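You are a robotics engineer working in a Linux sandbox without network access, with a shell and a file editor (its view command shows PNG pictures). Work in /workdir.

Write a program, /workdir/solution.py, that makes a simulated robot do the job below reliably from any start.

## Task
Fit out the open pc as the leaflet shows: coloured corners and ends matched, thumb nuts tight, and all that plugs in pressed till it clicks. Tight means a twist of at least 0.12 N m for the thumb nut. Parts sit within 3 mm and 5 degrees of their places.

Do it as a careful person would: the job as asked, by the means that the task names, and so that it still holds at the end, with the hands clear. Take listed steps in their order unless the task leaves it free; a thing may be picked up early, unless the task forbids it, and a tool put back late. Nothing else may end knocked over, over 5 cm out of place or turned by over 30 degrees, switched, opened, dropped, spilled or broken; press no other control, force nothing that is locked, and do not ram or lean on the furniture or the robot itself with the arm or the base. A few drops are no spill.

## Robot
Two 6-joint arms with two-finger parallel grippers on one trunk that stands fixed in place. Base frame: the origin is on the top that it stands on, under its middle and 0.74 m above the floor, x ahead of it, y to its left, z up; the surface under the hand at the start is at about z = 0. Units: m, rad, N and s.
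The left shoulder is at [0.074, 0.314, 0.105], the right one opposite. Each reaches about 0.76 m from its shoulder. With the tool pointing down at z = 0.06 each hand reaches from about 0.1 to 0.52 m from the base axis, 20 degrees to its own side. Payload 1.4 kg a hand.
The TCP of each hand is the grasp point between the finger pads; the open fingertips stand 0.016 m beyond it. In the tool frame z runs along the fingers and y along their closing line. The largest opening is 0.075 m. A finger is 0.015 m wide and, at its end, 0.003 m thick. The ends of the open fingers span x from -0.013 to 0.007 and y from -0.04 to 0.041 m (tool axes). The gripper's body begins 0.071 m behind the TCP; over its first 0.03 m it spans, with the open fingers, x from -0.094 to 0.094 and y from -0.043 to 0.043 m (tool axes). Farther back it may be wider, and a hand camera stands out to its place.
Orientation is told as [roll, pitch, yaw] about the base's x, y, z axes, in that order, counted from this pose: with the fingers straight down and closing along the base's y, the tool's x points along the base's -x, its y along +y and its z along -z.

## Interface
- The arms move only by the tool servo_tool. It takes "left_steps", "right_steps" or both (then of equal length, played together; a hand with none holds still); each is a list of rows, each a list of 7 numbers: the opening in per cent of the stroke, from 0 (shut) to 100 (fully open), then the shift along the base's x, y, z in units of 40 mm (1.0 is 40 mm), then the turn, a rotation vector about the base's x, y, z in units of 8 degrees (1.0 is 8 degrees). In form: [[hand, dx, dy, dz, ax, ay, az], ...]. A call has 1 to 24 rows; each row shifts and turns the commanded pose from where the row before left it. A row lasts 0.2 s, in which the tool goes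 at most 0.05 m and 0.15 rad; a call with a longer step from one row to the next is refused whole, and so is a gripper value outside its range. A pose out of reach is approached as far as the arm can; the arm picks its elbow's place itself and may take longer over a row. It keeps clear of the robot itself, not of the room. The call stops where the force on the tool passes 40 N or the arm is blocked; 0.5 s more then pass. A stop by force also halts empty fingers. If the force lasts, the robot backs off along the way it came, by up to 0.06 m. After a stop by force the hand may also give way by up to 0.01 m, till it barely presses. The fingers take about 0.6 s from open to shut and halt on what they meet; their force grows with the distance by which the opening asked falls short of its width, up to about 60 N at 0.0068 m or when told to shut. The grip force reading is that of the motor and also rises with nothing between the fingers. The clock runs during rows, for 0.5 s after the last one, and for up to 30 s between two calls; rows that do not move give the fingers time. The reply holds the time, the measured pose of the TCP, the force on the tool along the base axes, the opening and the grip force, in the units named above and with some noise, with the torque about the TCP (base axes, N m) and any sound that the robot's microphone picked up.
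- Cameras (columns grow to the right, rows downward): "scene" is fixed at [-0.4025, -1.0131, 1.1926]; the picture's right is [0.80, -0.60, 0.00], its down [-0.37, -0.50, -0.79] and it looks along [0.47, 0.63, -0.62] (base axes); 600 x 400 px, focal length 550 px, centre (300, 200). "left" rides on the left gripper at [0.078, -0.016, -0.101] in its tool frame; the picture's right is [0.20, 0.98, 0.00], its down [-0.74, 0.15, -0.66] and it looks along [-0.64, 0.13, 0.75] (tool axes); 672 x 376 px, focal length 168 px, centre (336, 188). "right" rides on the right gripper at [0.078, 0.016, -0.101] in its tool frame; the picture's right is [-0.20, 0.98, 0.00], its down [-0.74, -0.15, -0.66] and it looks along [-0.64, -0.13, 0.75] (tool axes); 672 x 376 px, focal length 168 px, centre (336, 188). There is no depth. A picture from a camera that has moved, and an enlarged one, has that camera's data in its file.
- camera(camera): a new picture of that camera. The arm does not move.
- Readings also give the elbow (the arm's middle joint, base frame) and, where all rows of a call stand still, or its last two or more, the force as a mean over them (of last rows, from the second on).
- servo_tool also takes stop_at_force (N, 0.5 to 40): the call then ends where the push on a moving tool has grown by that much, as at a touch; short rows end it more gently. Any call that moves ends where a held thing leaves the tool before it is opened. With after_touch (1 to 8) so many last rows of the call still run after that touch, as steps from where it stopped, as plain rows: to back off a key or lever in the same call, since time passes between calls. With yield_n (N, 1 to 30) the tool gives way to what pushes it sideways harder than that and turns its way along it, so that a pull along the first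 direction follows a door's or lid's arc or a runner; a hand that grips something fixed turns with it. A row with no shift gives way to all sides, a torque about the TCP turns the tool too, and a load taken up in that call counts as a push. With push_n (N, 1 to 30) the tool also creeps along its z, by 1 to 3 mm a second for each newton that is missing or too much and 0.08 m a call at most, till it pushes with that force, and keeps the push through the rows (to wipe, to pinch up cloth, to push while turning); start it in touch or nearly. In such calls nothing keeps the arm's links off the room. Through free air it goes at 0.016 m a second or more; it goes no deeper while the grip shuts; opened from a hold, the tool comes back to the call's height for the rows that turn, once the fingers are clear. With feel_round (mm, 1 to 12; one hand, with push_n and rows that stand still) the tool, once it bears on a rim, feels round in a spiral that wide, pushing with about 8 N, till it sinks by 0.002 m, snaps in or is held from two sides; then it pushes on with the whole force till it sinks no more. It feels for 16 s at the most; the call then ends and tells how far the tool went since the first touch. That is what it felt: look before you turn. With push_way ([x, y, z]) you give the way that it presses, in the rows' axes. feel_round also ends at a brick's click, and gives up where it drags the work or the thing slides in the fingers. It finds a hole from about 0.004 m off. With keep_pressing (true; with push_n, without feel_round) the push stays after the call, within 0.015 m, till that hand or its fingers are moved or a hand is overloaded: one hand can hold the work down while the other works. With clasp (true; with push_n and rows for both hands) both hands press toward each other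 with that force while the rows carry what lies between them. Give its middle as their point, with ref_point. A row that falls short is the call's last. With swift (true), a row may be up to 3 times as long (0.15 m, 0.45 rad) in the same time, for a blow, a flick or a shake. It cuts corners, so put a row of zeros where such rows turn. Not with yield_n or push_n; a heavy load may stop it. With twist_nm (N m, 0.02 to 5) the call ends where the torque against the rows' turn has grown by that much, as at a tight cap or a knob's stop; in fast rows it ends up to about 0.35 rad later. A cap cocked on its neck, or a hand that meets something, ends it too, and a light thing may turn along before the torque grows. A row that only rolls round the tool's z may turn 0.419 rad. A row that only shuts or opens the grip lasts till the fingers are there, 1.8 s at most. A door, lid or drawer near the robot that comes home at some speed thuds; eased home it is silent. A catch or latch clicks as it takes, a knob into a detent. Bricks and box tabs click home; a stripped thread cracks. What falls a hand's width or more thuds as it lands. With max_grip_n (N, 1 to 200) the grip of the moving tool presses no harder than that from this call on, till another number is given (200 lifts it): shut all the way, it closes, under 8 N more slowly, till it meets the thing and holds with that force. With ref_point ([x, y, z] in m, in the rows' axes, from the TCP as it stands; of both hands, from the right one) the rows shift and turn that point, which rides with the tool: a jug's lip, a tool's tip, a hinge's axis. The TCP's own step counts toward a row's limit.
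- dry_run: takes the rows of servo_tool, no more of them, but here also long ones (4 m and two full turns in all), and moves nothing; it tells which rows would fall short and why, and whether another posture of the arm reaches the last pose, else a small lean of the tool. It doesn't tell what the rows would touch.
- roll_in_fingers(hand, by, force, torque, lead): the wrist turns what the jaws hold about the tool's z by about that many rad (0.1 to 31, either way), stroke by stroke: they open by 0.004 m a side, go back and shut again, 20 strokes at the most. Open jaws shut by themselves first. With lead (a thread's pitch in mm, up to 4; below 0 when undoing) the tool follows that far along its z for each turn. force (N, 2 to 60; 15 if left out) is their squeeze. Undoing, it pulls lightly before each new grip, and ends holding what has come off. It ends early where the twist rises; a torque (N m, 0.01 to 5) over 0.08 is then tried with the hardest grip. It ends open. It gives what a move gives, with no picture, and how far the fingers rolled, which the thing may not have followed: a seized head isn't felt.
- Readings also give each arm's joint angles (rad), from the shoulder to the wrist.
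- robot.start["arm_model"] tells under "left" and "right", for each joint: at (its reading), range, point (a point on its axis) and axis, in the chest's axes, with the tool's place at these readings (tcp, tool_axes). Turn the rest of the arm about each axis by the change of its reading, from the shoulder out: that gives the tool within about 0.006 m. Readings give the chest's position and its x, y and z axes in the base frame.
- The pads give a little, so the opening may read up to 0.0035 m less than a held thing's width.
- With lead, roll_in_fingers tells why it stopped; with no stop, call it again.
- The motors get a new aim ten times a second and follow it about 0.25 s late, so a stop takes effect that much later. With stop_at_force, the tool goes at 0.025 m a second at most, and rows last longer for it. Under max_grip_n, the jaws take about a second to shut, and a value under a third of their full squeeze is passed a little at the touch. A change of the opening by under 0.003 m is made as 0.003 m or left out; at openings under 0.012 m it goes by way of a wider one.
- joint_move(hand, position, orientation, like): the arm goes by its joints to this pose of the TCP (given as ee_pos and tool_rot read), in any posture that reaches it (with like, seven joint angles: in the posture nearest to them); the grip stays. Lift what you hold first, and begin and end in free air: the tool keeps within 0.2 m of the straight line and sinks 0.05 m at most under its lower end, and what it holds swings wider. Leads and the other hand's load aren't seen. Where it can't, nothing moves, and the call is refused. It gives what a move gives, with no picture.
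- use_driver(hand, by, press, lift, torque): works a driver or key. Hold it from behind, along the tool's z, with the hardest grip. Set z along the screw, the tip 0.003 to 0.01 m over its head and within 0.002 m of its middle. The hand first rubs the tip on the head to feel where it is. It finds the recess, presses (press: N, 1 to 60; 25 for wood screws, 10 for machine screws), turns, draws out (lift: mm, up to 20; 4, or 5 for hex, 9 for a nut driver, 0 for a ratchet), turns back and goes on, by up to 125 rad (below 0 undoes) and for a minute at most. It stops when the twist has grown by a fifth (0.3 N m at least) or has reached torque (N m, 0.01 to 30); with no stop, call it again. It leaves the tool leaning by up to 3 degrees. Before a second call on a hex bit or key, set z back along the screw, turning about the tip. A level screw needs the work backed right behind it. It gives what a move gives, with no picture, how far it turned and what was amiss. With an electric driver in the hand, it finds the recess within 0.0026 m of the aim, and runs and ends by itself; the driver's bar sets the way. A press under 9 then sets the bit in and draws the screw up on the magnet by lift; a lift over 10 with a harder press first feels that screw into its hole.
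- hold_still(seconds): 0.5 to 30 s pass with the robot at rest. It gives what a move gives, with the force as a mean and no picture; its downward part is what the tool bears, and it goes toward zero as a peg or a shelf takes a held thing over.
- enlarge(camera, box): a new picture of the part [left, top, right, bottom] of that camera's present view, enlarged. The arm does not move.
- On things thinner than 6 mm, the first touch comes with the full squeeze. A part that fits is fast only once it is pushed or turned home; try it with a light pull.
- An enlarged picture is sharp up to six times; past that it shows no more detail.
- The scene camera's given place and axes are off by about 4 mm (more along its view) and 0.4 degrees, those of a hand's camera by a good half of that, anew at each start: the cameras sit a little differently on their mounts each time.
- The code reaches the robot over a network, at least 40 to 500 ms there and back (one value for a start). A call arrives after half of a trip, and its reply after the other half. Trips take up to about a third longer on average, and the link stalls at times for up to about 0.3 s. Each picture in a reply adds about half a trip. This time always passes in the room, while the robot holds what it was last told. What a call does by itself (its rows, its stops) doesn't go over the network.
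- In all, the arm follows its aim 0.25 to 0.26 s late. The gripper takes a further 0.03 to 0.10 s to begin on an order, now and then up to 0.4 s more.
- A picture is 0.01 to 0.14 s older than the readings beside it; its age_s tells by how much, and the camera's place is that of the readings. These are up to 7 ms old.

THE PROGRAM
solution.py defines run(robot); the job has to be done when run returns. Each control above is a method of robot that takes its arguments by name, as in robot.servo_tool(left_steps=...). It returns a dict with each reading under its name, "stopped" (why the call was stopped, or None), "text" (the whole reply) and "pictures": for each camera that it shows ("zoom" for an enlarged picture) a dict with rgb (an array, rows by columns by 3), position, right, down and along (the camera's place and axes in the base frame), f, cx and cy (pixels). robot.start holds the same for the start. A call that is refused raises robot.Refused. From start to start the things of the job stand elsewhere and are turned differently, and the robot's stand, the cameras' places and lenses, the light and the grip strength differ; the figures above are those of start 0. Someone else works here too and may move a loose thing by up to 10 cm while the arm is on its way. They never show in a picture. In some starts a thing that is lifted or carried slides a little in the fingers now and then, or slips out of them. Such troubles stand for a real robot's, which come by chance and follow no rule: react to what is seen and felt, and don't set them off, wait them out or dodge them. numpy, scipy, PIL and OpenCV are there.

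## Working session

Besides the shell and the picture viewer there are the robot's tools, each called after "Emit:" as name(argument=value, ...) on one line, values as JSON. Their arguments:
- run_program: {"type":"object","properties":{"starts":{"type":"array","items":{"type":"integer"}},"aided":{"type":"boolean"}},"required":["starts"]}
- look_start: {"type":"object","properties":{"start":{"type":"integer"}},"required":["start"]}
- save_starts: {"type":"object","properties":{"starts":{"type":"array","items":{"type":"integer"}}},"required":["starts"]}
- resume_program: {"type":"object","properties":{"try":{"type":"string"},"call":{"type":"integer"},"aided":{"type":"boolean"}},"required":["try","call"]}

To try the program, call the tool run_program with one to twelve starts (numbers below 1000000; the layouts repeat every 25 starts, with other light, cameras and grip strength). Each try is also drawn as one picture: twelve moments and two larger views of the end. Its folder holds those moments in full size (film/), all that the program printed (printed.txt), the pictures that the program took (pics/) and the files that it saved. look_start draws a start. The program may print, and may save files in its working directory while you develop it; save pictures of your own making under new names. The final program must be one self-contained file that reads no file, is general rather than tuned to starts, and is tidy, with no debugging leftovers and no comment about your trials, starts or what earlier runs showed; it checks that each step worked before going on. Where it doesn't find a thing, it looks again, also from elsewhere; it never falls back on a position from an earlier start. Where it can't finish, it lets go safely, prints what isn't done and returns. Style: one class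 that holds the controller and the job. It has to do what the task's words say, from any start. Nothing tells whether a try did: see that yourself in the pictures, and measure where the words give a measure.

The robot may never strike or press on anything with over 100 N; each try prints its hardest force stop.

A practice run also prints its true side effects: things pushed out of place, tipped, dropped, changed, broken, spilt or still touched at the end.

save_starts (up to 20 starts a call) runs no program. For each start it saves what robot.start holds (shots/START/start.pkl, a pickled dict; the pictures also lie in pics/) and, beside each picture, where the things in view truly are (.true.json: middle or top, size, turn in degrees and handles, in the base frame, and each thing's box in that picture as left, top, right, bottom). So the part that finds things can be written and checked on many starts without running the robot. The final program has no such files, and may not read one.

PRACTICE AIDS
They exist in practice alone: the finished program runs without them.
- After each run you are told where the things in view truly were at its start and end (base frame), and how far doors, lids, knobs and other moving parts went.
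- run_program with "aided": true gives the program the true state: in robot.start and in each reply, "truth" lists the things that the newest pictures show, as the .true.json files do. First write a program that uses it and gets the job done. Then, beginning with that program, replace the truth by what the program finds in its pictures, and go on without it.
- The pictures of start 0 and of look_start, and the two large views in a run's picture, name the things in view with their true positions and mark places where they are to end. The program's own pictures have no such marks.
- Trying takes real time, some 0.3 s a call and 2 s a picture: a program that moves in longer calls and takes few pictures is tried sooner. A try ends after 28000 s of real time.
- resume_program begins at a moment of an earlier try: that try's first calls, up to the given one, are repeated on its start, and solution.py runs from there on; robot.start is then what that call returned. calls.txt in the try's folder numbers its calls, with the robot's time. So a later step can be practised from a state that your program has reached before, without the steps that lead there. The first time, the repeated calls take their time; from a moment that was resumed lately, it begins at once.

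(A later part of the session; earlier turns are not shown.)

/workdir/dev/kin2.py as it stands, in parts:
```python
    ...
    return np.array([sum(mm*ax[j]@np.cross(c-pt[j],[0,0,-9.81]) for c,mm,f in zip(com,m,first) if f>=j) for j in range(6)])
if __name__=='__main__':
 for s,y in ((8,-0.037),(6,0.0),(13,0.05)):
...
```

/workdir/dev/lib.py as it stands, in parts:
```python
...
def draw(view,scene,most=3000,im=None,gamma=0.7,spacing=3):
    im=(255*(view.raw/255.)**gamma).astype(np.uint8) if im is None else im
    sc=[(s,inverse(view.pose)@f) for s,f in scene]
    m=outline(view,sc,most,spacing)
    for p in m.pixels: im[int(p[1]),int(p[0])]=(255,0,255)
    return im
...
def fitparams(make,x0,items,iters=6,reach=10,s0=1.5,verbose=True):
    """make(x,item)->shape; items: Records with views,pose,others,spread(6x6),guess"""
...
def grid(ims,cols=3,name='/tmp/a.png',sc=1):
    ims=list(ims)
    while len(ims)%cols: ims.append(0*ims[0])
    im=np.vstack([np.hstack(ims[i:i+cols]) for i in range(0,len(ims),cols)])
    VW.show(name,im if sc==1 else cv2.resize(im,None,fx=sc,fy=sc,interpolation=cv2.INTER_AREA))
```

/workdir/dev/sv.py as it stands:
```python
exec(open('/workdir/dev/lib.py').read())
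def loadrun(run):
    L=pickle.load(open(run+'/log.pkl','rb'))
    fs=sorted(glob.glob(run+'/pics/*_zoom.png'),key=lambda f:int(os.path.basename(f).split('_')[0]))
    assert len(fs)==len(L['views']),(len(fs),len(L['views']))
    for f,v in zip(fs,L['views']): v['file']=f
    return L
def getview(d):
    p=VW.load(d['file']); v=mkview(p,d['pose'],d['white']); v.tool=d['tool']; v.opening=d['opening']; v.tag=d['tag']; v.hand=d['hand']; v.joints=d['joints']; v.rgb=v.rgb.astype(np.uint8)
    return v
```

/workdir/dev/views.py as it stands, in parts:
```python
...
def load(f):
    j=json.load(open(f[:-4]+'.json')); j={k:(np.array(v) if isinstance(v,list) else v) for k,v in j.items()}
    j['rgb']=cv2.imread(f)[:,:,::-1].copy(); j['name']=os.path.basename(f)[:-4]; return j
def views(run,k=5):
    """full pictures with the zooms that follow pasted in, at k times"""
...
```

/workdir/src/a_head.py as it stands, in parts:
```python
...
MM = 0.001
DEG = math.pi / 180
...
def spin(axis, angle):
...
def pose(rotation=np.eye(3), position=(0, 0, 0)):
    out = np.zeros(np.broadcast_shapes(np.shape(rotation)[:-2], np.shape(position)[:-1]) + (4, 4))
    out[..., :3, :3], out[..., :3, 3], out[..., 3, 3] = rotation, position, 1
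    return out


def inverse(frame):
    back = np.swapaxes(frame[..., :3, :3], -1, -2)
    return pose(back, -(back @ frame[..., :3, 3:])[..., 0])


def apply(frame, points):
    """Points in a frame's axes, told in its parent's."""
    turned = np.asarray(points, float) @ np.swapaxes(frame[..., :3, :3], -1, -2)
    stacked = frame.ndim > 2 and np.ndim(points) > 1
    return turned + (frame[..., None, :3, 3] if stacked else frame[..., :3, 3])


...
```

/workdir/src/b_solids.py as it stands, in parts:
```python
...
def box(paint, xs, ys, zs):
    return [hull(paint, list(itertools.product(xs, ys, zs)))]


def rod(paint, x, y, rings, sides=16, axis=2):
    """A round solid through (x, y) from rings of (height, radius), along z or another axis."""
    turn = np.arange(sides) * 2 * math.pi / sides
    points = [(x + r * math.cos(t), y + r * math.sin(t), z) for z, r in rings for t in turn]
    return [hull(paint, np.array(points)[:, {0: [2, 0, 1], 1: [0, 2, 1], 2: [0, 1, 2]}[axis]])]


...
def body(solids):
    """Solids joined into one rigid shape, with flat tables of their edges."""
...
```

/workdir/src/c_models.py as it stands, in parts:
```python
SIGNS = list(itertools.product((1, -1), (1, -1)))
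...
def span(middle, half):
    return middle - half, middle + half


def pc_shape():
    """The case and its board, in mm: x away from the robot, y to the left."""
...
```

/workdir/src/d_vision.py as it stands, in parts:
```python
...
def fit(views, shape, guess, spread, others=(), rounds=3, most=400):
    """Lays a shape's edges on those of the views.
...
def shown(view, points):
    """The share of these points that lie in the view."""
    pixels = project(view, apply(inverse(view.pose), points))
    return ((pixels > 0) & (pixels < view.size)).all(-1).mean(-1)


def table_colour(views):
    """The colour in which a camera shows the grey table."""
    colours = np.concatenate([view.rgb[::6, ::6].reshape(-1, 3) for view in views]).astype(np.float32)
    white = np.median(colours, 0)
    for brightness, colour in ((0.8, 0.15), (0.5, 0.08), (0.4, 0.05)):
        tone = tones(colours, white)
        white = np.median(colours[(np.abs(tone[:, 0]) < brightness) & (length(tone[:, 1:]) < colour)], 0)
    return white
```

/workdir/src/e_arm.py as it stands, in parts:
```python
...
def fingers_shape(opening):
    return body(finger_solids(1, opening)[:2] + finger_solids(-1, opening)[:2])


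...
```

Emit:
run_program(starts=[0,1,3,8,12,18], aided=true)

```text
start 0: the program ran to its end; ended at 281 s after 164 calls; force stops 0; side effects: none; picture: runs/013_start0/film.png
truly, at the start (base frame, m): processor middle [0.266, -0.085, 0.023], turned -94.0 degrees; large heat sink middle [0.41, -0.112, 0.018], turned -90.0 degrees; white case fan middle [0.254, -0.191, 0.036], turned -94.0 degrees; power supply middle [0.502, -0.119, 0.028], turned -2.0 degrees; thumb nut middle [0.201, 0.102, 0.008], turned 88.0 degrees; thumb nut middle [0.42, -0.264, 0.008], turned -79.0 degrees; thumb nut middle [0.107, 0.056, 0.008], turned -118.0 degrees; small heat sink middle [0.383, -0.207, 0.01], turned -91.0 degrees; memory module middle [0.212, 0.428, 0.029], turned -93.0 degrees; memory module middle [0.256, 0.425, 0.029], turned -93.0 degrees; graphics card middle [0.352, 0.421, 0.043], turned -93.0 degrees; network card middle [0.573, 0.384, 0.006], turned 8.0 degrees; disk drive middle [0.4, 0.418, 0.046], turned -93.0 degrees; disk drive middle [0.445, 0.415, 0.046], turned -93.0 degrees; plus key cap middle [0.424, -0.331, 0.006], turned -82.0 degrees; num lock key cap middle [0.348, -0.334, 0.006], turned -108.0 degrees
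truly, at the end (base frame, m): processor middle [0.266, -0.085, 0.023], turned -94.0 degrees; large heat sink middle [0.41, -0.112, 0.018], turned -90.0 degrees; white case fan middle [0.254, -0.191, 0.036], turned -94.0 degrees; power supply middle [0.502, -0.119, 0.028], turned -2.0 degrees; thumb nut middle [0.42, -0.264, 0.008], turned -79.0 degrees; thumb nut middle [0.215, -0.149, 0.011], turned -163.0 degrees; red cooler fan middle [0.616, -0.173, 0.008], turned 65.0 degrees; memory module middle [0.212, 0.428, 0.029], turned -93.0 degrees; memory module middle [0.256, 0.425, 0.029], turned -93.0 degrees; graphics card middle [0.352, 0.421, 0.043], turned -93.0 degrees; network card middle [0.573, 0.384, 0.006], turned 8.0 degrees; disk drive middle [0.4, 0.418, 0.046], turned -93.0 degrees; disk drive middle [0.445, 0.415, 0.046], turned -93.0 degrees; slotted foam holder middle [0.33, 0.422, 0.014], turned -93.0 degrees; two key cap middle [0.276, -0.442, 0.006], turned -108.0 degrees; three key cap middle [0.279, -0.386, 0.006], turned -68.0 degrees
pc [0.3623 0.1244] 0.71 stand [  0.9 -16.2   0.    0.    0.   -1.7] rms 0.82 162

start 1: the program crashed; ended at 119 s after 79 calls; force stops 0; side effects: none; picture: runs/013_start1/film.png
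truly, at the start (base frame, m): processor middle [0.268, -0.392, 0.023], turned -93.0 degrees; large heat sink middle [0.151, -0.414, 0.018], turned 149.0 degrees; white case fan middle [0.259, -0.498, 0.036], turned -93.0 degrees; power supply middle [0.531, -0.41, 0.028], turned 94.0 degrees; thumb nut middle [0.397, -0.433, 0.008], turned 21.0 degrees; thumb nut middle [0.188, -0.262, 0.008], turned 24.0 degrees; thumb nut middle [0.187, -0.015, 0.008], turned 88.0 degrees; thumb nut middle [0.332, -0.406, 0.016], turned 81.0 degrees; red cooler fan middle [0.533, -0.504, 0.008], turned 179.0 degrees; small heat sink middle [0.392, -0.381, 0.01], turned 135.0 degrees; memory module middle [0.206, 0.185, 0.029], turned -104.0 degrees; memory module middle [0.248, 0.174, 0.029], turned -104.0 degrees; graphics card middle [0.342, 0.151, 0.043], turned -104.0 degrees; network card middle [0.291, 0.26, 0.017], turned -78.0 degrees; disk drive middle [0.388, 0.138, 0.046], turned -104.0 degrees; disk drive middle [0.433, 0.127, 0.046], turned -104.0 degrees
truly, at the end (base frame, m): processor middle [0.268, -0.392, 0.023], turned -93.0 degrees; large heat sink middle [0.151, -0.414, 0.018], turned 149.0 degrees; white case fan middle [0.259, -0.498, 0.036], turned -93.0 degrees; power supply middle [0.531, -0.41, 0.028], turned 94.0 degrees; thumb nut middle [0.397, -0.433, 0.008], turned 21.0 degrees; thumb nut middle [0.332, -0.406, 0.016], turned 81.0 degrees; red cooler fan middle [0.533, -0.504, 0.008], turned 179.0 degrees; small heat sink middle [0.392, -0.381, 0.01], turned 135.0 degrees; memory module middle [0.206, 0.185, 0.029], turned -104.0 degrees; memory module middle [0.248, 0.174, 0.029], turned -104.0 degrees; graphics card middle [0.342, 0.151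, 0.043], turned -104.0 degrees; network card middle [0.291, 0.26, 0.017], turned -78.0 degrees; disk drive middle [0.388, 0.138, 0.046], turned -104.0 degrees; disk drive middle [0.433, 0.127, 0.046], turned -104.0 degrees; purple usb lead middle [0.212, 0.46, 0.003]; pegged foam holder middle [0.287, -0.449, 0.01], turned -93.0 degrees
Traceback (most recent call last):
  File "solution.py", line 1105, in run
    a.find_pc(views); a.tag='calib'; a.calibrate()
                                     ~~~~~~~~~~~^^
  File "solution.py", line 1056, in calibrate
    raise Trouble("the PC could not be seen well enough")
<run_path>.Trouble: the PC could not be seen well enough

start 3: the program crashed; ended at 252 s after 149 calls; force stops 0; side effects: none; picture: runs/013_start3/film.png
truly, at the start (base frame, m): processor middle [0.252, -0.049, 0.023], turned -93.0 degrees; large heat sink middle [0.415, -0.079, 0.018], turned -102.0 degrees; white case fan middle [0.242, -0.154, 0.036], turned -93.0 degrees; power supply middle [0.619, -0.14, 0.028], turned 2.0 degrees; thumb nut middle [0.307, -0.214, 0.012], turned -130.0 degrees; thumb nut middle [0.17, -0.036, 0.008], turned -68.0 degrees; thumb nut middle [0.145, -0.172, 0.008], turned 17.0 degrees; thumb nut middle [0.204, -0.271, 0.008], turned 94.0 degrees; red cooler fan middle [0.123, 0.119, 0.008], turned -161.0 degrees; small heat sink middle [0.384, -0.201, 0.01], turned -121.0 degrees; memory module middle [0.307, 0.491, 0.029], turned -87.0 degrees; memory module middle [0.351, 0.493, 0.029], turned -87.0 degrees; graphics card middle [0.236, 0.392, 0.008], turned -14.0 degrees; network card middle [0.181, 0.483, 0.006], turned 180.0 degrees; disk drive middle [0.494, 0.501, 0.046],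 turned -87.0 degrees; disk drive middle [0.54, 0.504, 0.046], turned -87.0 degrees
truly, at the end (base frame, m): processor middle [0.252, -0.049, 0.023], turned -93.0 degrees; large heat sink middle [0.415, -0.079, 0.018], turned -102.0 degrees; white case fan middle [0.242, -0.154, 0.036], turned -93.0 degrees; power supply middle [0.619, -0.14, 0.028], turned 2.0 degrees; thumb nut middle [0.307, -0.214, 0.012], turned -130.0 degrees; thumb nut middle [0.17, -0.036, 0.008], turned -68.0 degrees; thumb nut middle [0.204, -0.271, 0.008], turned 94.0 degrees; small heat sink middle [0.384, -0.201, 0.01], turned -121.0 degrees; memory module middle [0.307, 0.491, 0.029], turned -87.0 degrees; memory module middle [0.351, 0.493, 0.029], turned -87.0 degrees; graphics card middle [0.236, 0.392, 0.008], turned -14.0 degrees; network card middle [0.181, 0.483, 0.006], turned 180.0 degrees; disk drive middle [0.494, 0.501, 0.046], turned -87.0 degrees; disk drive middle [0.54, 0.504, 0.046], turned -87.0 degrees; two key cap middle [0.276, -0.392, 0.006], turned -108.0 degrees; three key cap middle [0.279, -0.336, 0.006], turned -68.0 degrees
pc [0.3672 0.1655] -1.0 stand [ -0.3 -17.9   0.    0.    0.   -3.2] rms 0.82 162
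Traceback (most recent call last):
  File "solution.py", line 1121, in run
    a.travel(arm,o[k],rest=2); a.tag='close '+n; a.look_at(arm,np.array([c]),length(np.array(t['size']))/2+0.006)
    ~~~~~~~~^^^^^^^^^^^^^^^^^
  File "solution.py", line 880, in travel
    raise Trouble(f"no clear way for the {arm.name} arm")
<run_path>.Trouble: no clear way for the left arm

start 8: the program ran to its end; ended at 273 s after 167 calls; force stops 0; side effects: none; picture: runs/013_start8/film.png
truly, at the start (base frame, m): large heat sink middle [0.403, -0.254, 0.018], turned -86.0 degrees; white case fan middle [0.259, -0.358, 0.036], turned -90.0 degrees; power supply middle [0.539, -0.342, 0.028], turned 19.0 degrees; thumb nut middle [0.16, -0.392, 0.008], turned 85.0 degrees; thumb nut middle [0.216, -0.017, 0.008], turned -169.0 degrees; thumb nut middle [0.075, -0.11, 0.008], turned 80.0 degrees; thumb nut middle [0.368, -0.415, 0.008], turned 121.0 degrees; red cooler fan middle [0.444, -0.378, 0.008], turned -74.0 degrees; small heat sink middle [0.485, -0.46, 0.01], turned 113.0 degrees; memory module middle [0.262, 0.27, 0.029], turned -92.0 degrees; memory module middle [0.306, 0.268, 0.029], turned -92.0 degrees; graphics card middle [0.392, 0.35, 0.04], turned 81.0 degrees; network card middle [0.166, 0.202, 0.006], turned 174.0 degrees; disk drive middle [0.45, 0.262, 0.046], turned -92.0 degrees; disk drive middle [0.496, 0.26, 0.046], turned -92.0 degrees; slotted foam holder middle [0.38, 0.265, 0.014], turned -92.0 degrees
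truly, at the end (base frame, m): large heat sink middle [0.403, -0.254, 0.018], turned -86.0 degrees; white case fan middle [0.259, -0.358, 0.036], turned -90.0 degrees; power supply middle [0.539, -0.342, 0.028], turned 19.0 degrees; thumb nut middle [0.16, -0.392, 0.008], turned 85.0 degrees; thumb nut middle [0.216, -0.017, 0.008], turned -169.0 degrees; thumb nut middle [0.368, -0.415, 0.008], turned 121.0 degrees; red cooler fan middle [0.444, -0.378, 0.008], turned -74.0 degrees; small heat sink middle [0.485, -0.46, 0.01], turned 113.0 degrees; memory module middle [0.262, 0.27, 0.029], turned -92.0 degrees; memory module middle [0.306, 0.268, 0.029], turned -92.0 degrees; graphics card middle [0.392, 0.35, 0.04], turned 81.0 degrees; network card middle [0.166, 0.202, 0.006], turned 174.0 degrees; disk drive middle [0.45, 0.262, 0.046], turned -92.0 degrees; disk drive middle [0.496, 0.26, 0.046], turned -92.0 degrees; slotted foam holder middle [0.38, 0.265, 0.014], turned -92.0 degrees; one key cap middle [0.279, -0.486, 0.006], turned -71.0 degrees
pc [ 0.3661 -0.0313] -0.78 stand [ -1.  -13.9   0.    0.    0.   -3.1] rms 1.02 150

start 12: the program crashed; ended at 278 s after 149 calls; force stops 0; side effects: none; picture: runs/013_start12/film.png
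truly, at the start (base frame, m): large heat sink middle [0.106, 0.085, 0.018], turned 97.0 degrees; white case fan middle [0.267, -0.195, 0.036], turned -91.0 degrees; power supply middle [0.41, -0.04, 0.028], turned 71.0 degrees; thumb nut middle [0.489, -0.276, 0.008], turned -158.0 degrees; thumb nut middle [0.106, -0.073, 0.008], turned 91.0 degrees; thumb nut middle [0.446, -0.111, 0.008], turned 174.0 degrees; thumb nut middle [0.445, -0.167, 0.008], turned -165.0 degrees; red cooler fan middle [0.554, -0.189, 0.008], turned 113.0 degrees; small heat sink middle [0.545, -0.063, 0.01], turned 116.0 degrees; memory module middle [0.25, 0.435, 0.029], turned -90.0 degrees; memory module middle [0.294, 0.435, 0.029], turned -90.0 degrees; graphics card middle [0.393, 0.506, 0.026], turned 92.0 degrees; network card middle [0.221, 0.352, 0.015], turned -51.0 degrees; disk drive middle [0.438, 0.435, 0.046], turned -90.0 degrees; disk drive middle [0.484, 0.435, 0.046], turned -90.0 degrees; plus key cap middle [0.424, -0.281, 0.006], turned -82.0 degrees
truly, at the end (base frame, m): processor middle [0.273, -0.089, 0.023], turned -91.0 degrees; white case fan middle [0.267, -0.195, 0.036], turned -91.0 degrees; power supply middle [0.41, -0.04, 0.028], turned 71.0 degrees; thumb nut middle [0.489, -0.276, 0.008], turned -158.0 degrees; thumb nut middle [0.445, -0.167, 0.008], turned -165.0 degrees; red cooler fan middle [0.554, -0.189, 0.008], turned 113.0 degrees; small heat sink middle [0.545, -0.063, 0.01], turned 116.0 degrees; memory module middle [0.25, 0.435, 0.029], turned -90.0 degrees; memory module middle [0.294, 0.435, 0.029], turned -90.0 degrees; graphics card middle [0.393, 0.506, 0.026], turned 92.0 degrees; network card middle [0.221, 0.352, 0.015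], turned -51.0 degrees; disk drive middle [0.438, 0.435, 0.046], turned -90.0 degrees; disk drive middle [0.484, 0.435, 0.046], turned -90.0 degrees; slotted foam holder middle [0.368, 0.435, 0.014], turned -90.0 degrees; open pc middle [0.368, 0.17, 0.02], turned -90.0 degrees; two key cap middle [0.276, -0.392, 0.006], turned -108.0 degrees
pc [0.365  0.1698] -0.4 stand [  0.1 -11.    0.    0.    0.   -2.7] rms 1.08 162
Traceback (most recent call last):
  File "solution.py", line 1121, in run
    a.travel(arm,o[k],rest=2); a.tag='close '+n; a.look_at(arm,np.array([c]),length(np.array(t['size']))/2+0.006)
    ~~~~~~~~^^^^^^^^^^^^^^^^^
  File "solution.py", line 880, in travel
    raise Trouble(f"no clear way for the {arm.name} arm")
<run_path>.Trouble: no clear way for the left arm

start 18: the program ran to its end; ended at 256 s after 159 calls; force stops 0; side effects: none; picture: runs/013_start18/film.png
truly, at the start (base frame, m): processor middle [0.182, 0.026, 0.023], turned -87.0 degrees; large heat sink middle [0.411, 0.034, 0.018], turned -82.0 degrees; white case fan middle [0.183, -0.08, 0.036], turned -87.0 degrees; power supply middle [0.505, 0.052, 0.028], turned 1.0 degrees; thumb nut middle [0.154, 0.318, 0.008], turned -46.0 degrees; thumb nut middle [0.348, -0.113, 0.008], turned -127.0 degrees; thumb nut middle [0.498, 0.134, 0.008], turned 100.0 degrees; thumb nut middle [0.163, 0.247, 0.008], turned -133.0 degrees; red cooler fan middle [0.535, -0.115, 0.008], turned -48.0 degrees; small heat sink middle [0.572, -0.005, 0.01], turned -8.0 degrees; memory module middle [0.133, 0.514, 0.029], turned -91.0 degrees; memory module middle [0.177, 0.513, 0.029], turned -91.0 degrees; graphics card middle [0.092, 0.596, 0.013], turned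 -127.0 degrees; network card middle [0.218, 0.516, 0.039], turned -91.0 degrees; disk drive middle [0.321, 0.51, 0.046], turned -91.0 degrees; disk drive middle [0.367, 0.509, 0.046], turned -91.0 degrees
truly, at the end (base frame, m): processor middle [0.182, 0.026, 0.023], turned -87.0 degrees; large heat sink middle [0.411, 0.034, 0.018], turned -82.0 degrees; white case fan middle [0.183, -0.08, 0.036], turned -87.0 degrees; power supply middle [0.505, 0.052, 0.028], turned 1.0 degrees; thumb nut middle [0.154, 0.318, 0.008], turned -46.0 degrees; thumb nut middle [0.348, -0.113, 0.008], turned -127.0 degrees; thumb nut middle [0.498, 0.134, 0.008], turned 100.0 degrees; thumb nut middle [0.163, 0.247, 0.008], turned -133.0 degrees; red cooler fan middle [0.535, -0.115, 0.008], turned -48.0 degrees; small heat sink middle [0.572, -0.005, 0.01], turned -8.0 degrees; memory module middle [0.133, 0.514, 0.029], turned -91.0 degrees; memory module middle [0.177, 0.513, 0.029], turned -91.0 degrees; graphics card middle [0.092, 0.596, 0.013], turned -127.0 degrees; network card middle [0.218, 0.516, 0.039], turned -91.0 degrees; disk drive middle [0.321, 0.51, 0.046], turned -91.0 degrees; disk drive middle [0.367, 0.509, 0.046], turned -91.0 degrees
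pc [0.3502 0.2846] 1.9 stand [-5.2 -9.2  0.   0.   0.  -2.3] rms 1.28 162
```

```bash
cd /workdir && cat > /tmp/t1.py <<'EOF'
exec(open('/workdir/dev/sv.py').read())
L=loadrun('/workdir/runs/013_start1')
print(L['pc'][:3,3],L['pc'][1,0]/DEG,[(o/DEG) for o,_,_ in L['arms']],L['views'][0]['white'],L['views'][-1]['white'])
pc=pc_shape()
grid([draw(getview(d),[(pc,L['pc'])],1500,spacing=4)[::-1,::-1] for d in L['views'] if d['tag']=='calib'],5,'/tmp/b.png',.47)
EOF
python3 /tmp/t1.py
```

```text
[ 0.35 -0.12  0.  ] 0.17062841475337556 [array([ 0., -0.,  0.,  0.,  0.,  0.]), array([ 0.01, -0.07,  0.98,  3.73, -0.05,  2.66])] [119.  91.  55.] [134. 129. 117.]
```

View /tmp/b.png

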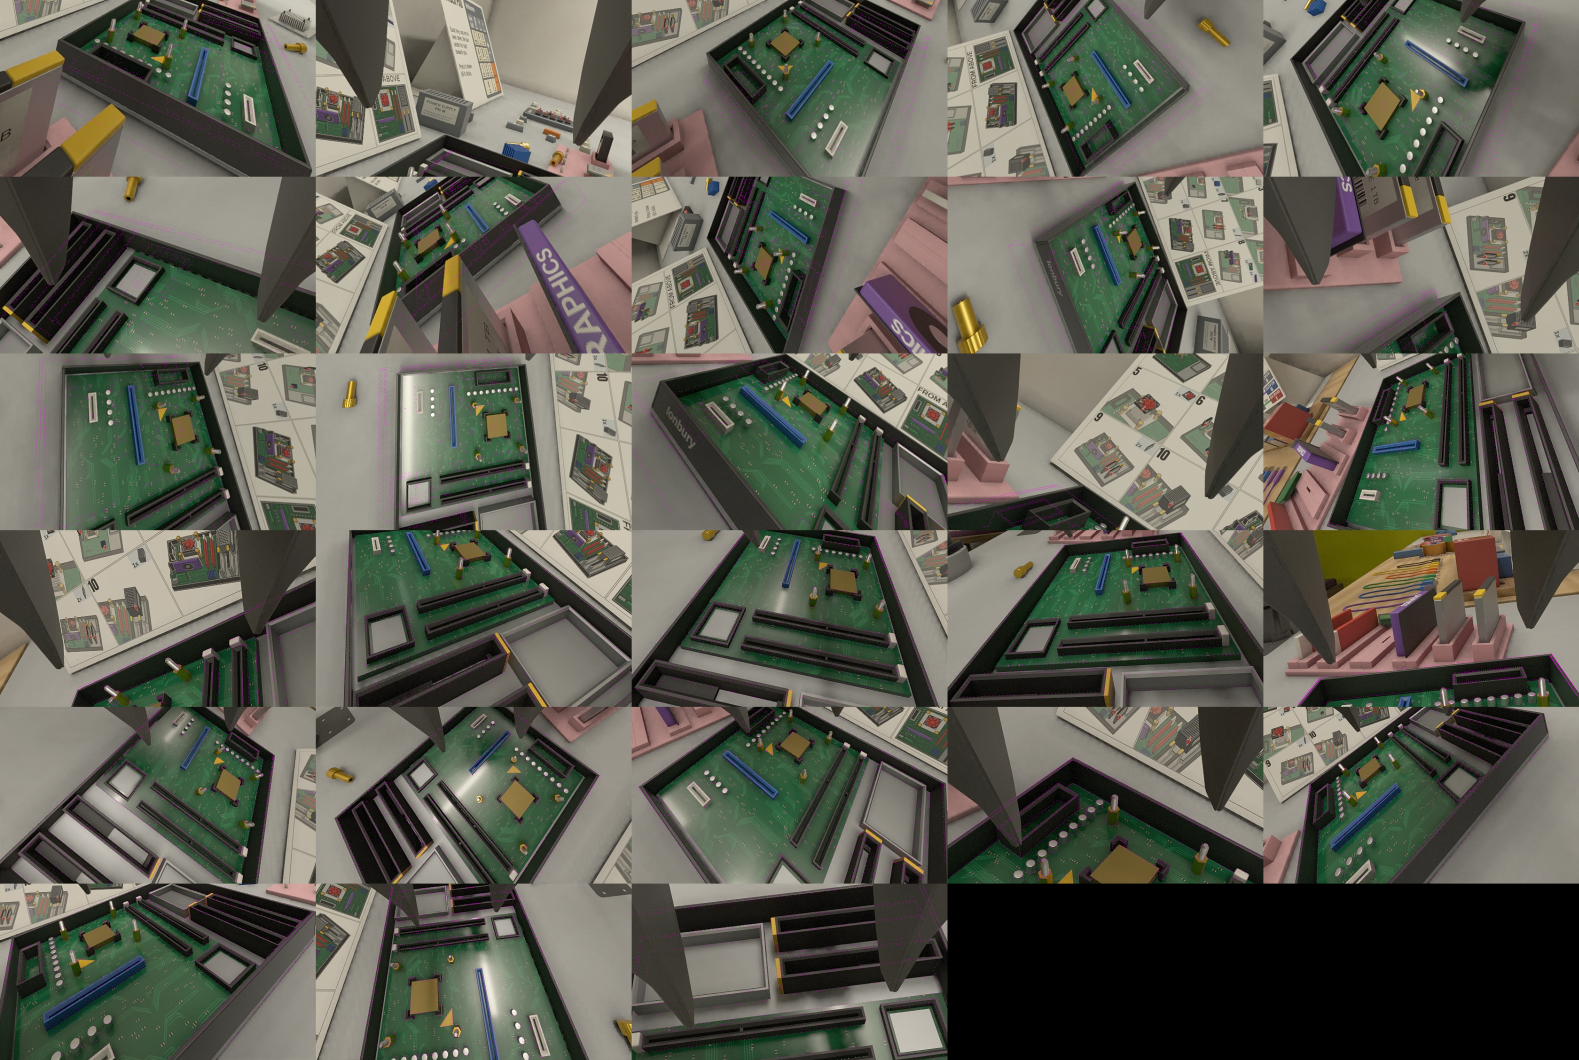

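```bash
cd /workdir && python3 - <<'EOF'
s=open('src/d_vision.py').read()
s=s.replace('''    white = np.median(colours, 0)
    for brightness, colour in ((0.8, 0.15), (0.5, 0.08), (0.4, 0.05)):''','''    white = np.full(3, 140.0)
    for brightness, colour in ((0.8, 0.25), (0.6, 0.15), (0.5, 0.08), (0.4, 0.05)):''')
open('src/d_vision.py','w').write(s)
EOF
cat >> dev/sv.py <<'EOF'
RUNS=[r for r in sorted(glob.glob('/workdir/runs/01[2-5]_start*')) if os.path.exists(r+'/log.pkl') and r[-10:]!='013_start1']
def up(v,g=.75): return (255*(v.raw/255.)**g).astype(np.uint8)[::-1,::-1]
EOF
cat > /tmp/t1.py <<'EOF'
exec(open('/workdir/dev/sv.py').read())
ims=[]
for n in sys.argv[1:]:
  k=0
  for r in RUNS:
    for d in loadrun(r)['views']:
        if d['tag'].startswith('close') and n in d['tag'] and k<8: ims.append(up(getview(d))); k+=1
  print(n,k)
grid(ims,4,'/tmp/b.png',.6)
EOF
python3 /tmp/t1.py graphics network drive
```

```text
graphics 7
network 5
drive 8
```

View /tmp/b.png

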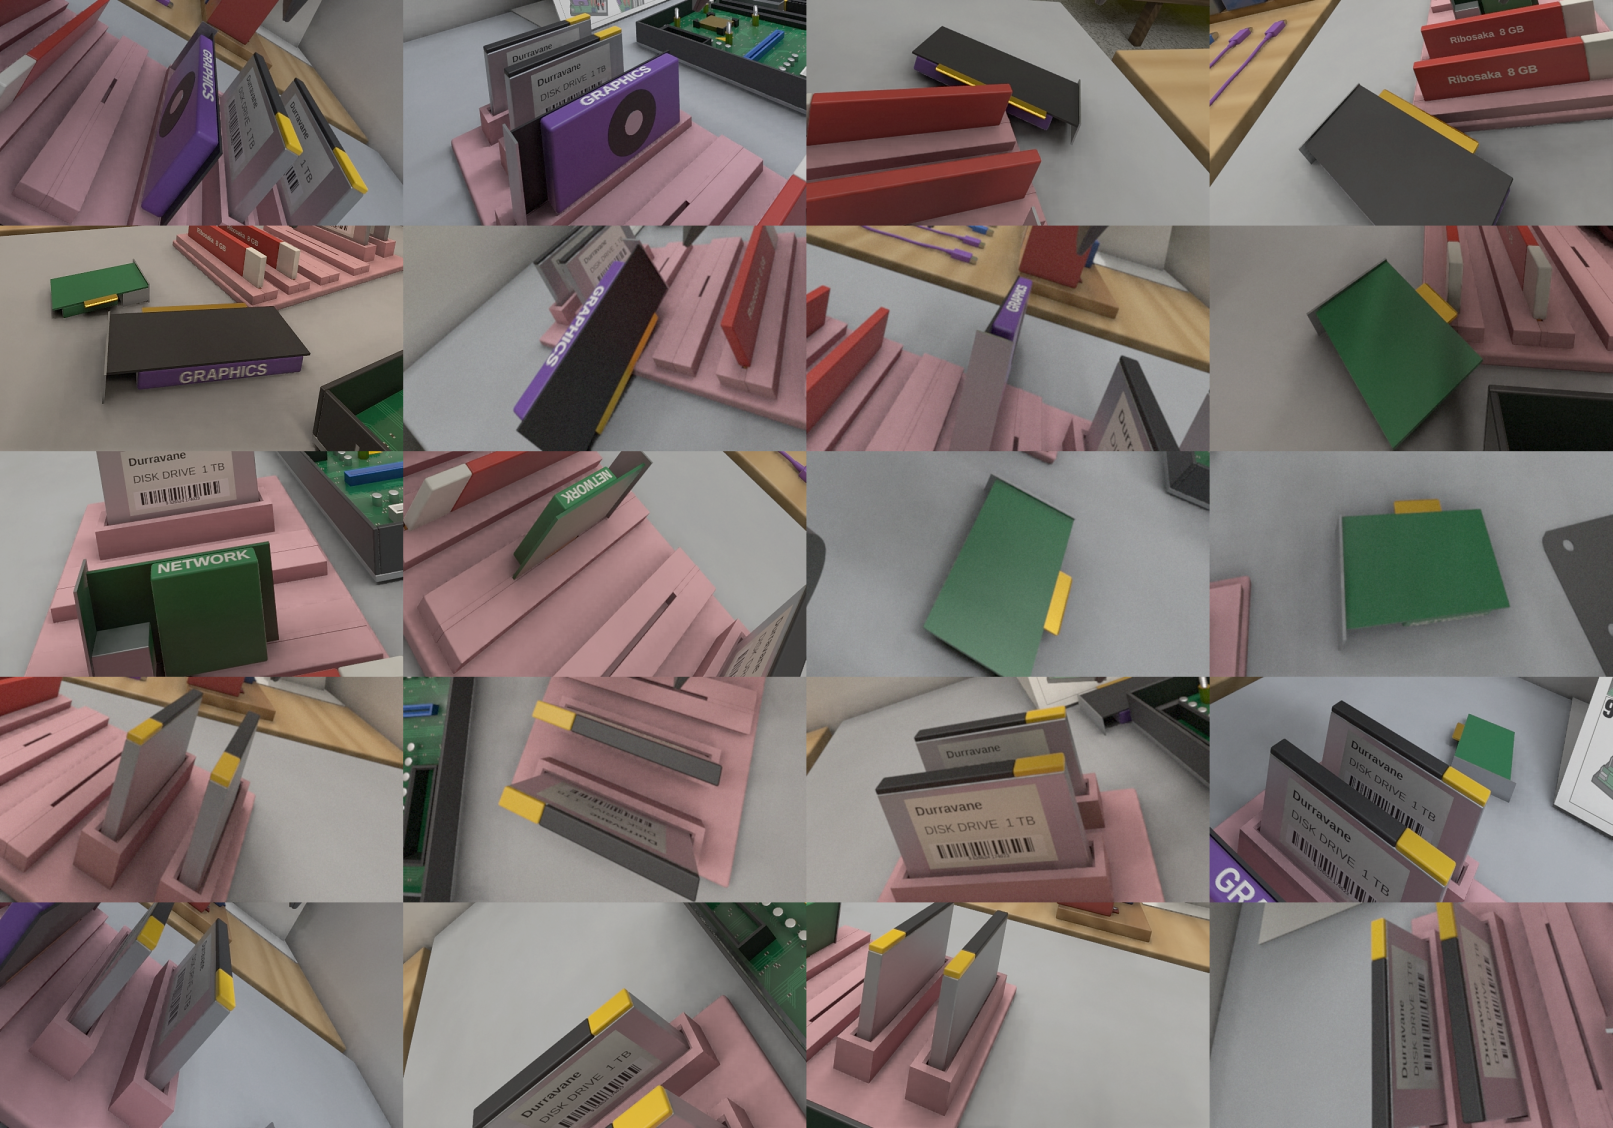

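```bash
cd /workdir && sed -i 's/k<8/k<4/' /tmp/t1.py && python3 /tmp/t1.py memory "case fan" "cooler fan" supply slotted pegged; python3 - <<'EOF'
import json,glob
for s in range(20):
    T={}
    for f in glob.glob(f'/workdir/shots/{s}/pics/*.true.json'):
        for t in json.load(open(f))['things']: T[(t['name'],tuple(t['centre']))]=t
    print(s,[(t['name'][:5],t['tilt'],t['centre'][2]) for t in T.values() if ('card' in t['name']) or (t['tilt'] not in (0,83) and 'case fan' not in t['name'])])
EOF
```

```text
memory 4
case fan 4
cooler fan 4
supply 4
slotted 4
pegged 4
0 [('graph', 0, 0.043), ('netwo', 90, 0.006)]
1 [('graph', 0, 0.043), ('netwo', 85, 0.017)]
2 [('graph', 90, 0.008), ('netwo', 90, 0.006)]
3 [('thumb', 102, 0.012), ('graph', 90, 0.008), ('netwo', 90, 0.006)]
4 [('graph', 0, 0.043), ('netwo', 90, 0.006)]
5 [('graph', 90, 0.008), ('netwo', 90, 0.006)]
6 [('graph', 97, 0.013), ('netwo', 90, 0.006)]
7 [('graph', 90, 0.008), ('netwo', 90, 0.011)]
8 [('graph', 12, 0.04), ('netwo', 90, 0.006)]
9 [('graph', 90, 0.008), ('netwo', 90, 0.006)]
10 [('graph', 0, 0.043), ('netwo', 90, 0.01)]
11 [('graph', 90, 0.008), ('netwo', 90, 0.006)]
12 [('graph', 90, 0.026), ('netwo', 111, 0.015)]
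13 [('graph', 90, 0.008), ('netwo', 90, 0.006)]
14 [('graph', 90, 0.008), ('netwo', 90, 0.006)]
15 [('graph', 90, 0.008), ('netwo', 90, 0.006)]
16 [('graph', 90, 0.008), ('netwo', 90, 0.006)]
17 [('thumb', 72, 0.011), ('graph', 90, 0.008), ('netwo', 90, 0.006)]
18 [('graph', 98, 0.013), ('netwo', 0, 0.039)]
19 [('thumb', 77, 0.015), ('graph', 0, 0.043), ('netwo', 90, 0.006)]
```

View /tmp/b.png

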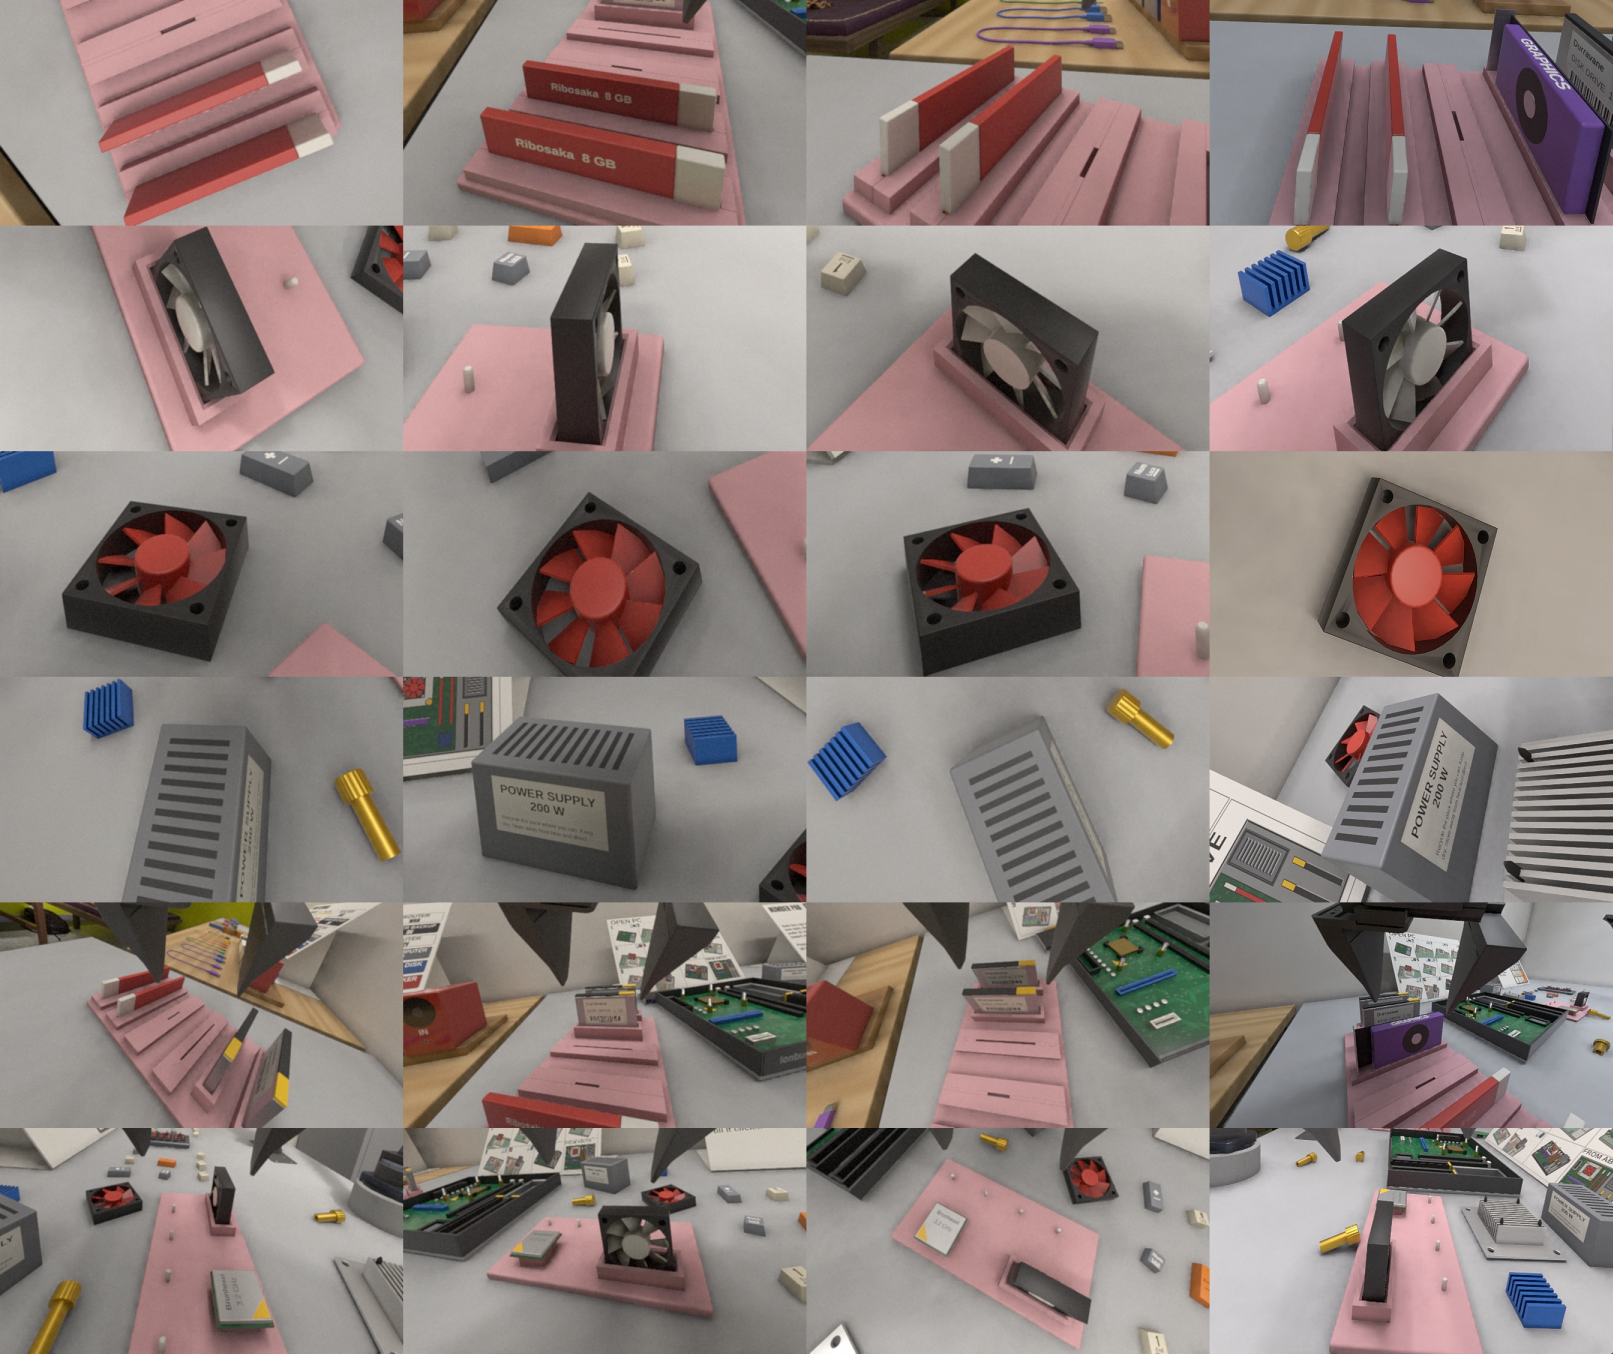

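```bash
cd /workdir && cat >> dev/sv.py <<'EOF'
_L={}
def run_(r):
    if r not in _L:
        L=loadrun(r); T=[t for t in L['truth'] if t['name']=='open pc'][0]
        L['W']=L['pc']@inverse(pose(spin(Z,(T['yaw']+90)*DEG),[*T['centre'][:2],0])); _L[r]=L
    return _L[r]
def tpose(L,t,sh,dyaw,rest=np.eye(3)):
    return L['W']@pose(spin(Z,(t['yaw']+dyaw)*DEG)@rest,t['centre'])@pose(np.eye(3),-sh.middle)
def gather(name,sh,dyaws,rest=np.eye(3),tilt=0,tags=('close',),minf=.25,most=14,per=4,z=None,minshown=.6):
    items=[]
    for r in RUNS:
        L=run_(r); k=0
        for t in L['truth']:
            if t['name']!=name or t['tilt']!=tilt or (z and abs(t['centre'][2]-z)>.0015): continue
            for d in L['views']:
                if not any(d['tag'].startswith(g) for g in tags) or (d['tag'].startswith('close') and 'close' in tags and name not in d['tag'] and len(tags)==1) or k>=per: continue
                j=json.load(open(d['file'][:-4]+'.json')); v0=Record(f=j['f'],centre=np.array([j['cx'],j['cy']]),size=np.array([672,376]),pose=d['pose'])
                if shown(v0,apply(tpose(L,t,sh,dyaws[0],rest),sh.skin))<minshown: continue
                v=getview(d); fg=[(fingers_shape(v.opening),v.tool)]
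                best=None
                for dy in dyaws:
                    M=tpose(L,t,sh,dy,rest); s=np.abs(M[2,:3])
                    sp=np.diag(np.r_[(0.7+1.5*s)*DEG,(5-3.5*s)*MM]**2)
                    q=fit([v],sh,M,sp,fg,rounds=5); q.M=M
                    if best is None or q.found>best.found: best=q
                if best.found>minf: items.append(Record(views=[v],pose=best.pose,guess=best.M,spread=sp,others=fg,found=best.found)); k+=1
    items.sort(key=lambda i:-i.found); print(name,len(items),[round(i.found,2) for i in items[:most]])
    return items[:most]
def showitems(items,n=8,name='/tmp/b.png',sc=.6): grid([draw(i.views[0],[(i.shape,i.pose)],spacing=2)[::-1,::-1] for i in items[:n]],4,name,sc)
EOF
cat > dev/pf2.py <<'EOF'
exec(open('/workdir/dev/sv.py').read())
def memory(p,_=None): return body(box("red",(-p.L,p.w),(-p.t,p.t),(p.z0,p.z1))+box("white",(p.w,p.L),(-p.t,p.t),(p.z0,p.z1))+box("yellow",(-60,60),(-.8,.8),(0,p.z0)))
def drive(p,_=None): return body(box("metal",(-p.L,p.L),(-p.t,p.t),(0,p.z0))+box("black",(-p.L,p.w),(-p.t,p.t),(p.z0,p.z1))+box("yellow",(p.w,p.L),(-p.t2,p.t2),(p.z0b,p.z1b)))
def fan(p,_=None):
    s=box("black",(-p.a,p.a),(-p.a,p.a),(0,p.h))+rod("any",0,0,[(p.h,p.r),(p.h+.05,p.r)],32)+rod("red",0,0,[(p.h,p.hub),(p.h+.1,p.hub)],24)
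    for i,j in SIGNS: s+=rod("any",p.c*i,p.c*j,[(p.h,p.hr),(p.h+.05,p.hr)],12)
    return body(s)
def supply(p,_=None):
    s=box("slate",(-p.a,p.a),(-p.b,p.b),(0,p.h))
    for k in range(10): s+=box("black",span((k-4.5)*p.d,p.w),(-p.l,p.l),(p.h,p.h+.1))
    s+=box("white",(-p.lx,p.lx),(-p.b-.1,p.b+.1),(p.z0,p.z1))
    return body(s)
def casefan(p,_=None): return body(box("black",(-p.a,p.a),(-p.b,p.b),(0,p.h))+rod("any",0,28,[(-p.b-.05,p.r),(p.b+.05,p.r)],32,1)+rod("white",0,28,[(-p.b-.1,p.hub),(p.b+.1,p.hub)],24,1))
S=dict(memory=('memory module',memory,dict(L=66,w=52,t=3.5,z0=7,z1=36),(0,180)),
 drive=('disk drive',drive,dict(L=50,t=5,z0=72,w=28,z1=75,t2=5.05,z0b=71.9,z1b=75.05),(0,180)),
 fan=('red cooler fan',fan,dict(a=28,h=15,r=26,hub=10,c=22.5,hr=2.5),(0,)),
 supply=('power supply',supply,dict(a=42.5,b=25,h=55,d=7,w=1.7,l=17,lx=32,z0=12,z1=43),(90,)),
 casefan=('white case fan',casefan,dict(a=28,b=7.5,h=56,r=26,hub=10),(0,)))
if __name__=='__main__':
  al=[]
  for n in sys.argv[1:]:
    name,mk,x0,dy=S[n]; it=gather(name,mk(Record(**x0)),dy,tilt=90 if n=='casefan' else 0)
    fitparams(mk,x0,it,iters=7); al+=it[:4]
  showitems(al,20)
EOF
python3 dev/pf2.py memory drive fan supply casefan
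```

```text
Traceback (most recent call last):
  File "/workdir/dev/pf2.py", line 22, in <module>
    name,mk,x0,dy=S[n]; it=gather(name,mk(Record(**x0)),dy,tilt=90 if n=='casefan' else 0)
                           ~~~~~~^^^^^^^^^^^^^^^^^^^^^^^^^^^^^^^^^^^^^^^^^^^^^^^^^^^^^^^^^
  File "<string>", line 24, in gather
  File "<string>", line 16, in run_
IndexError: list index out of range
```

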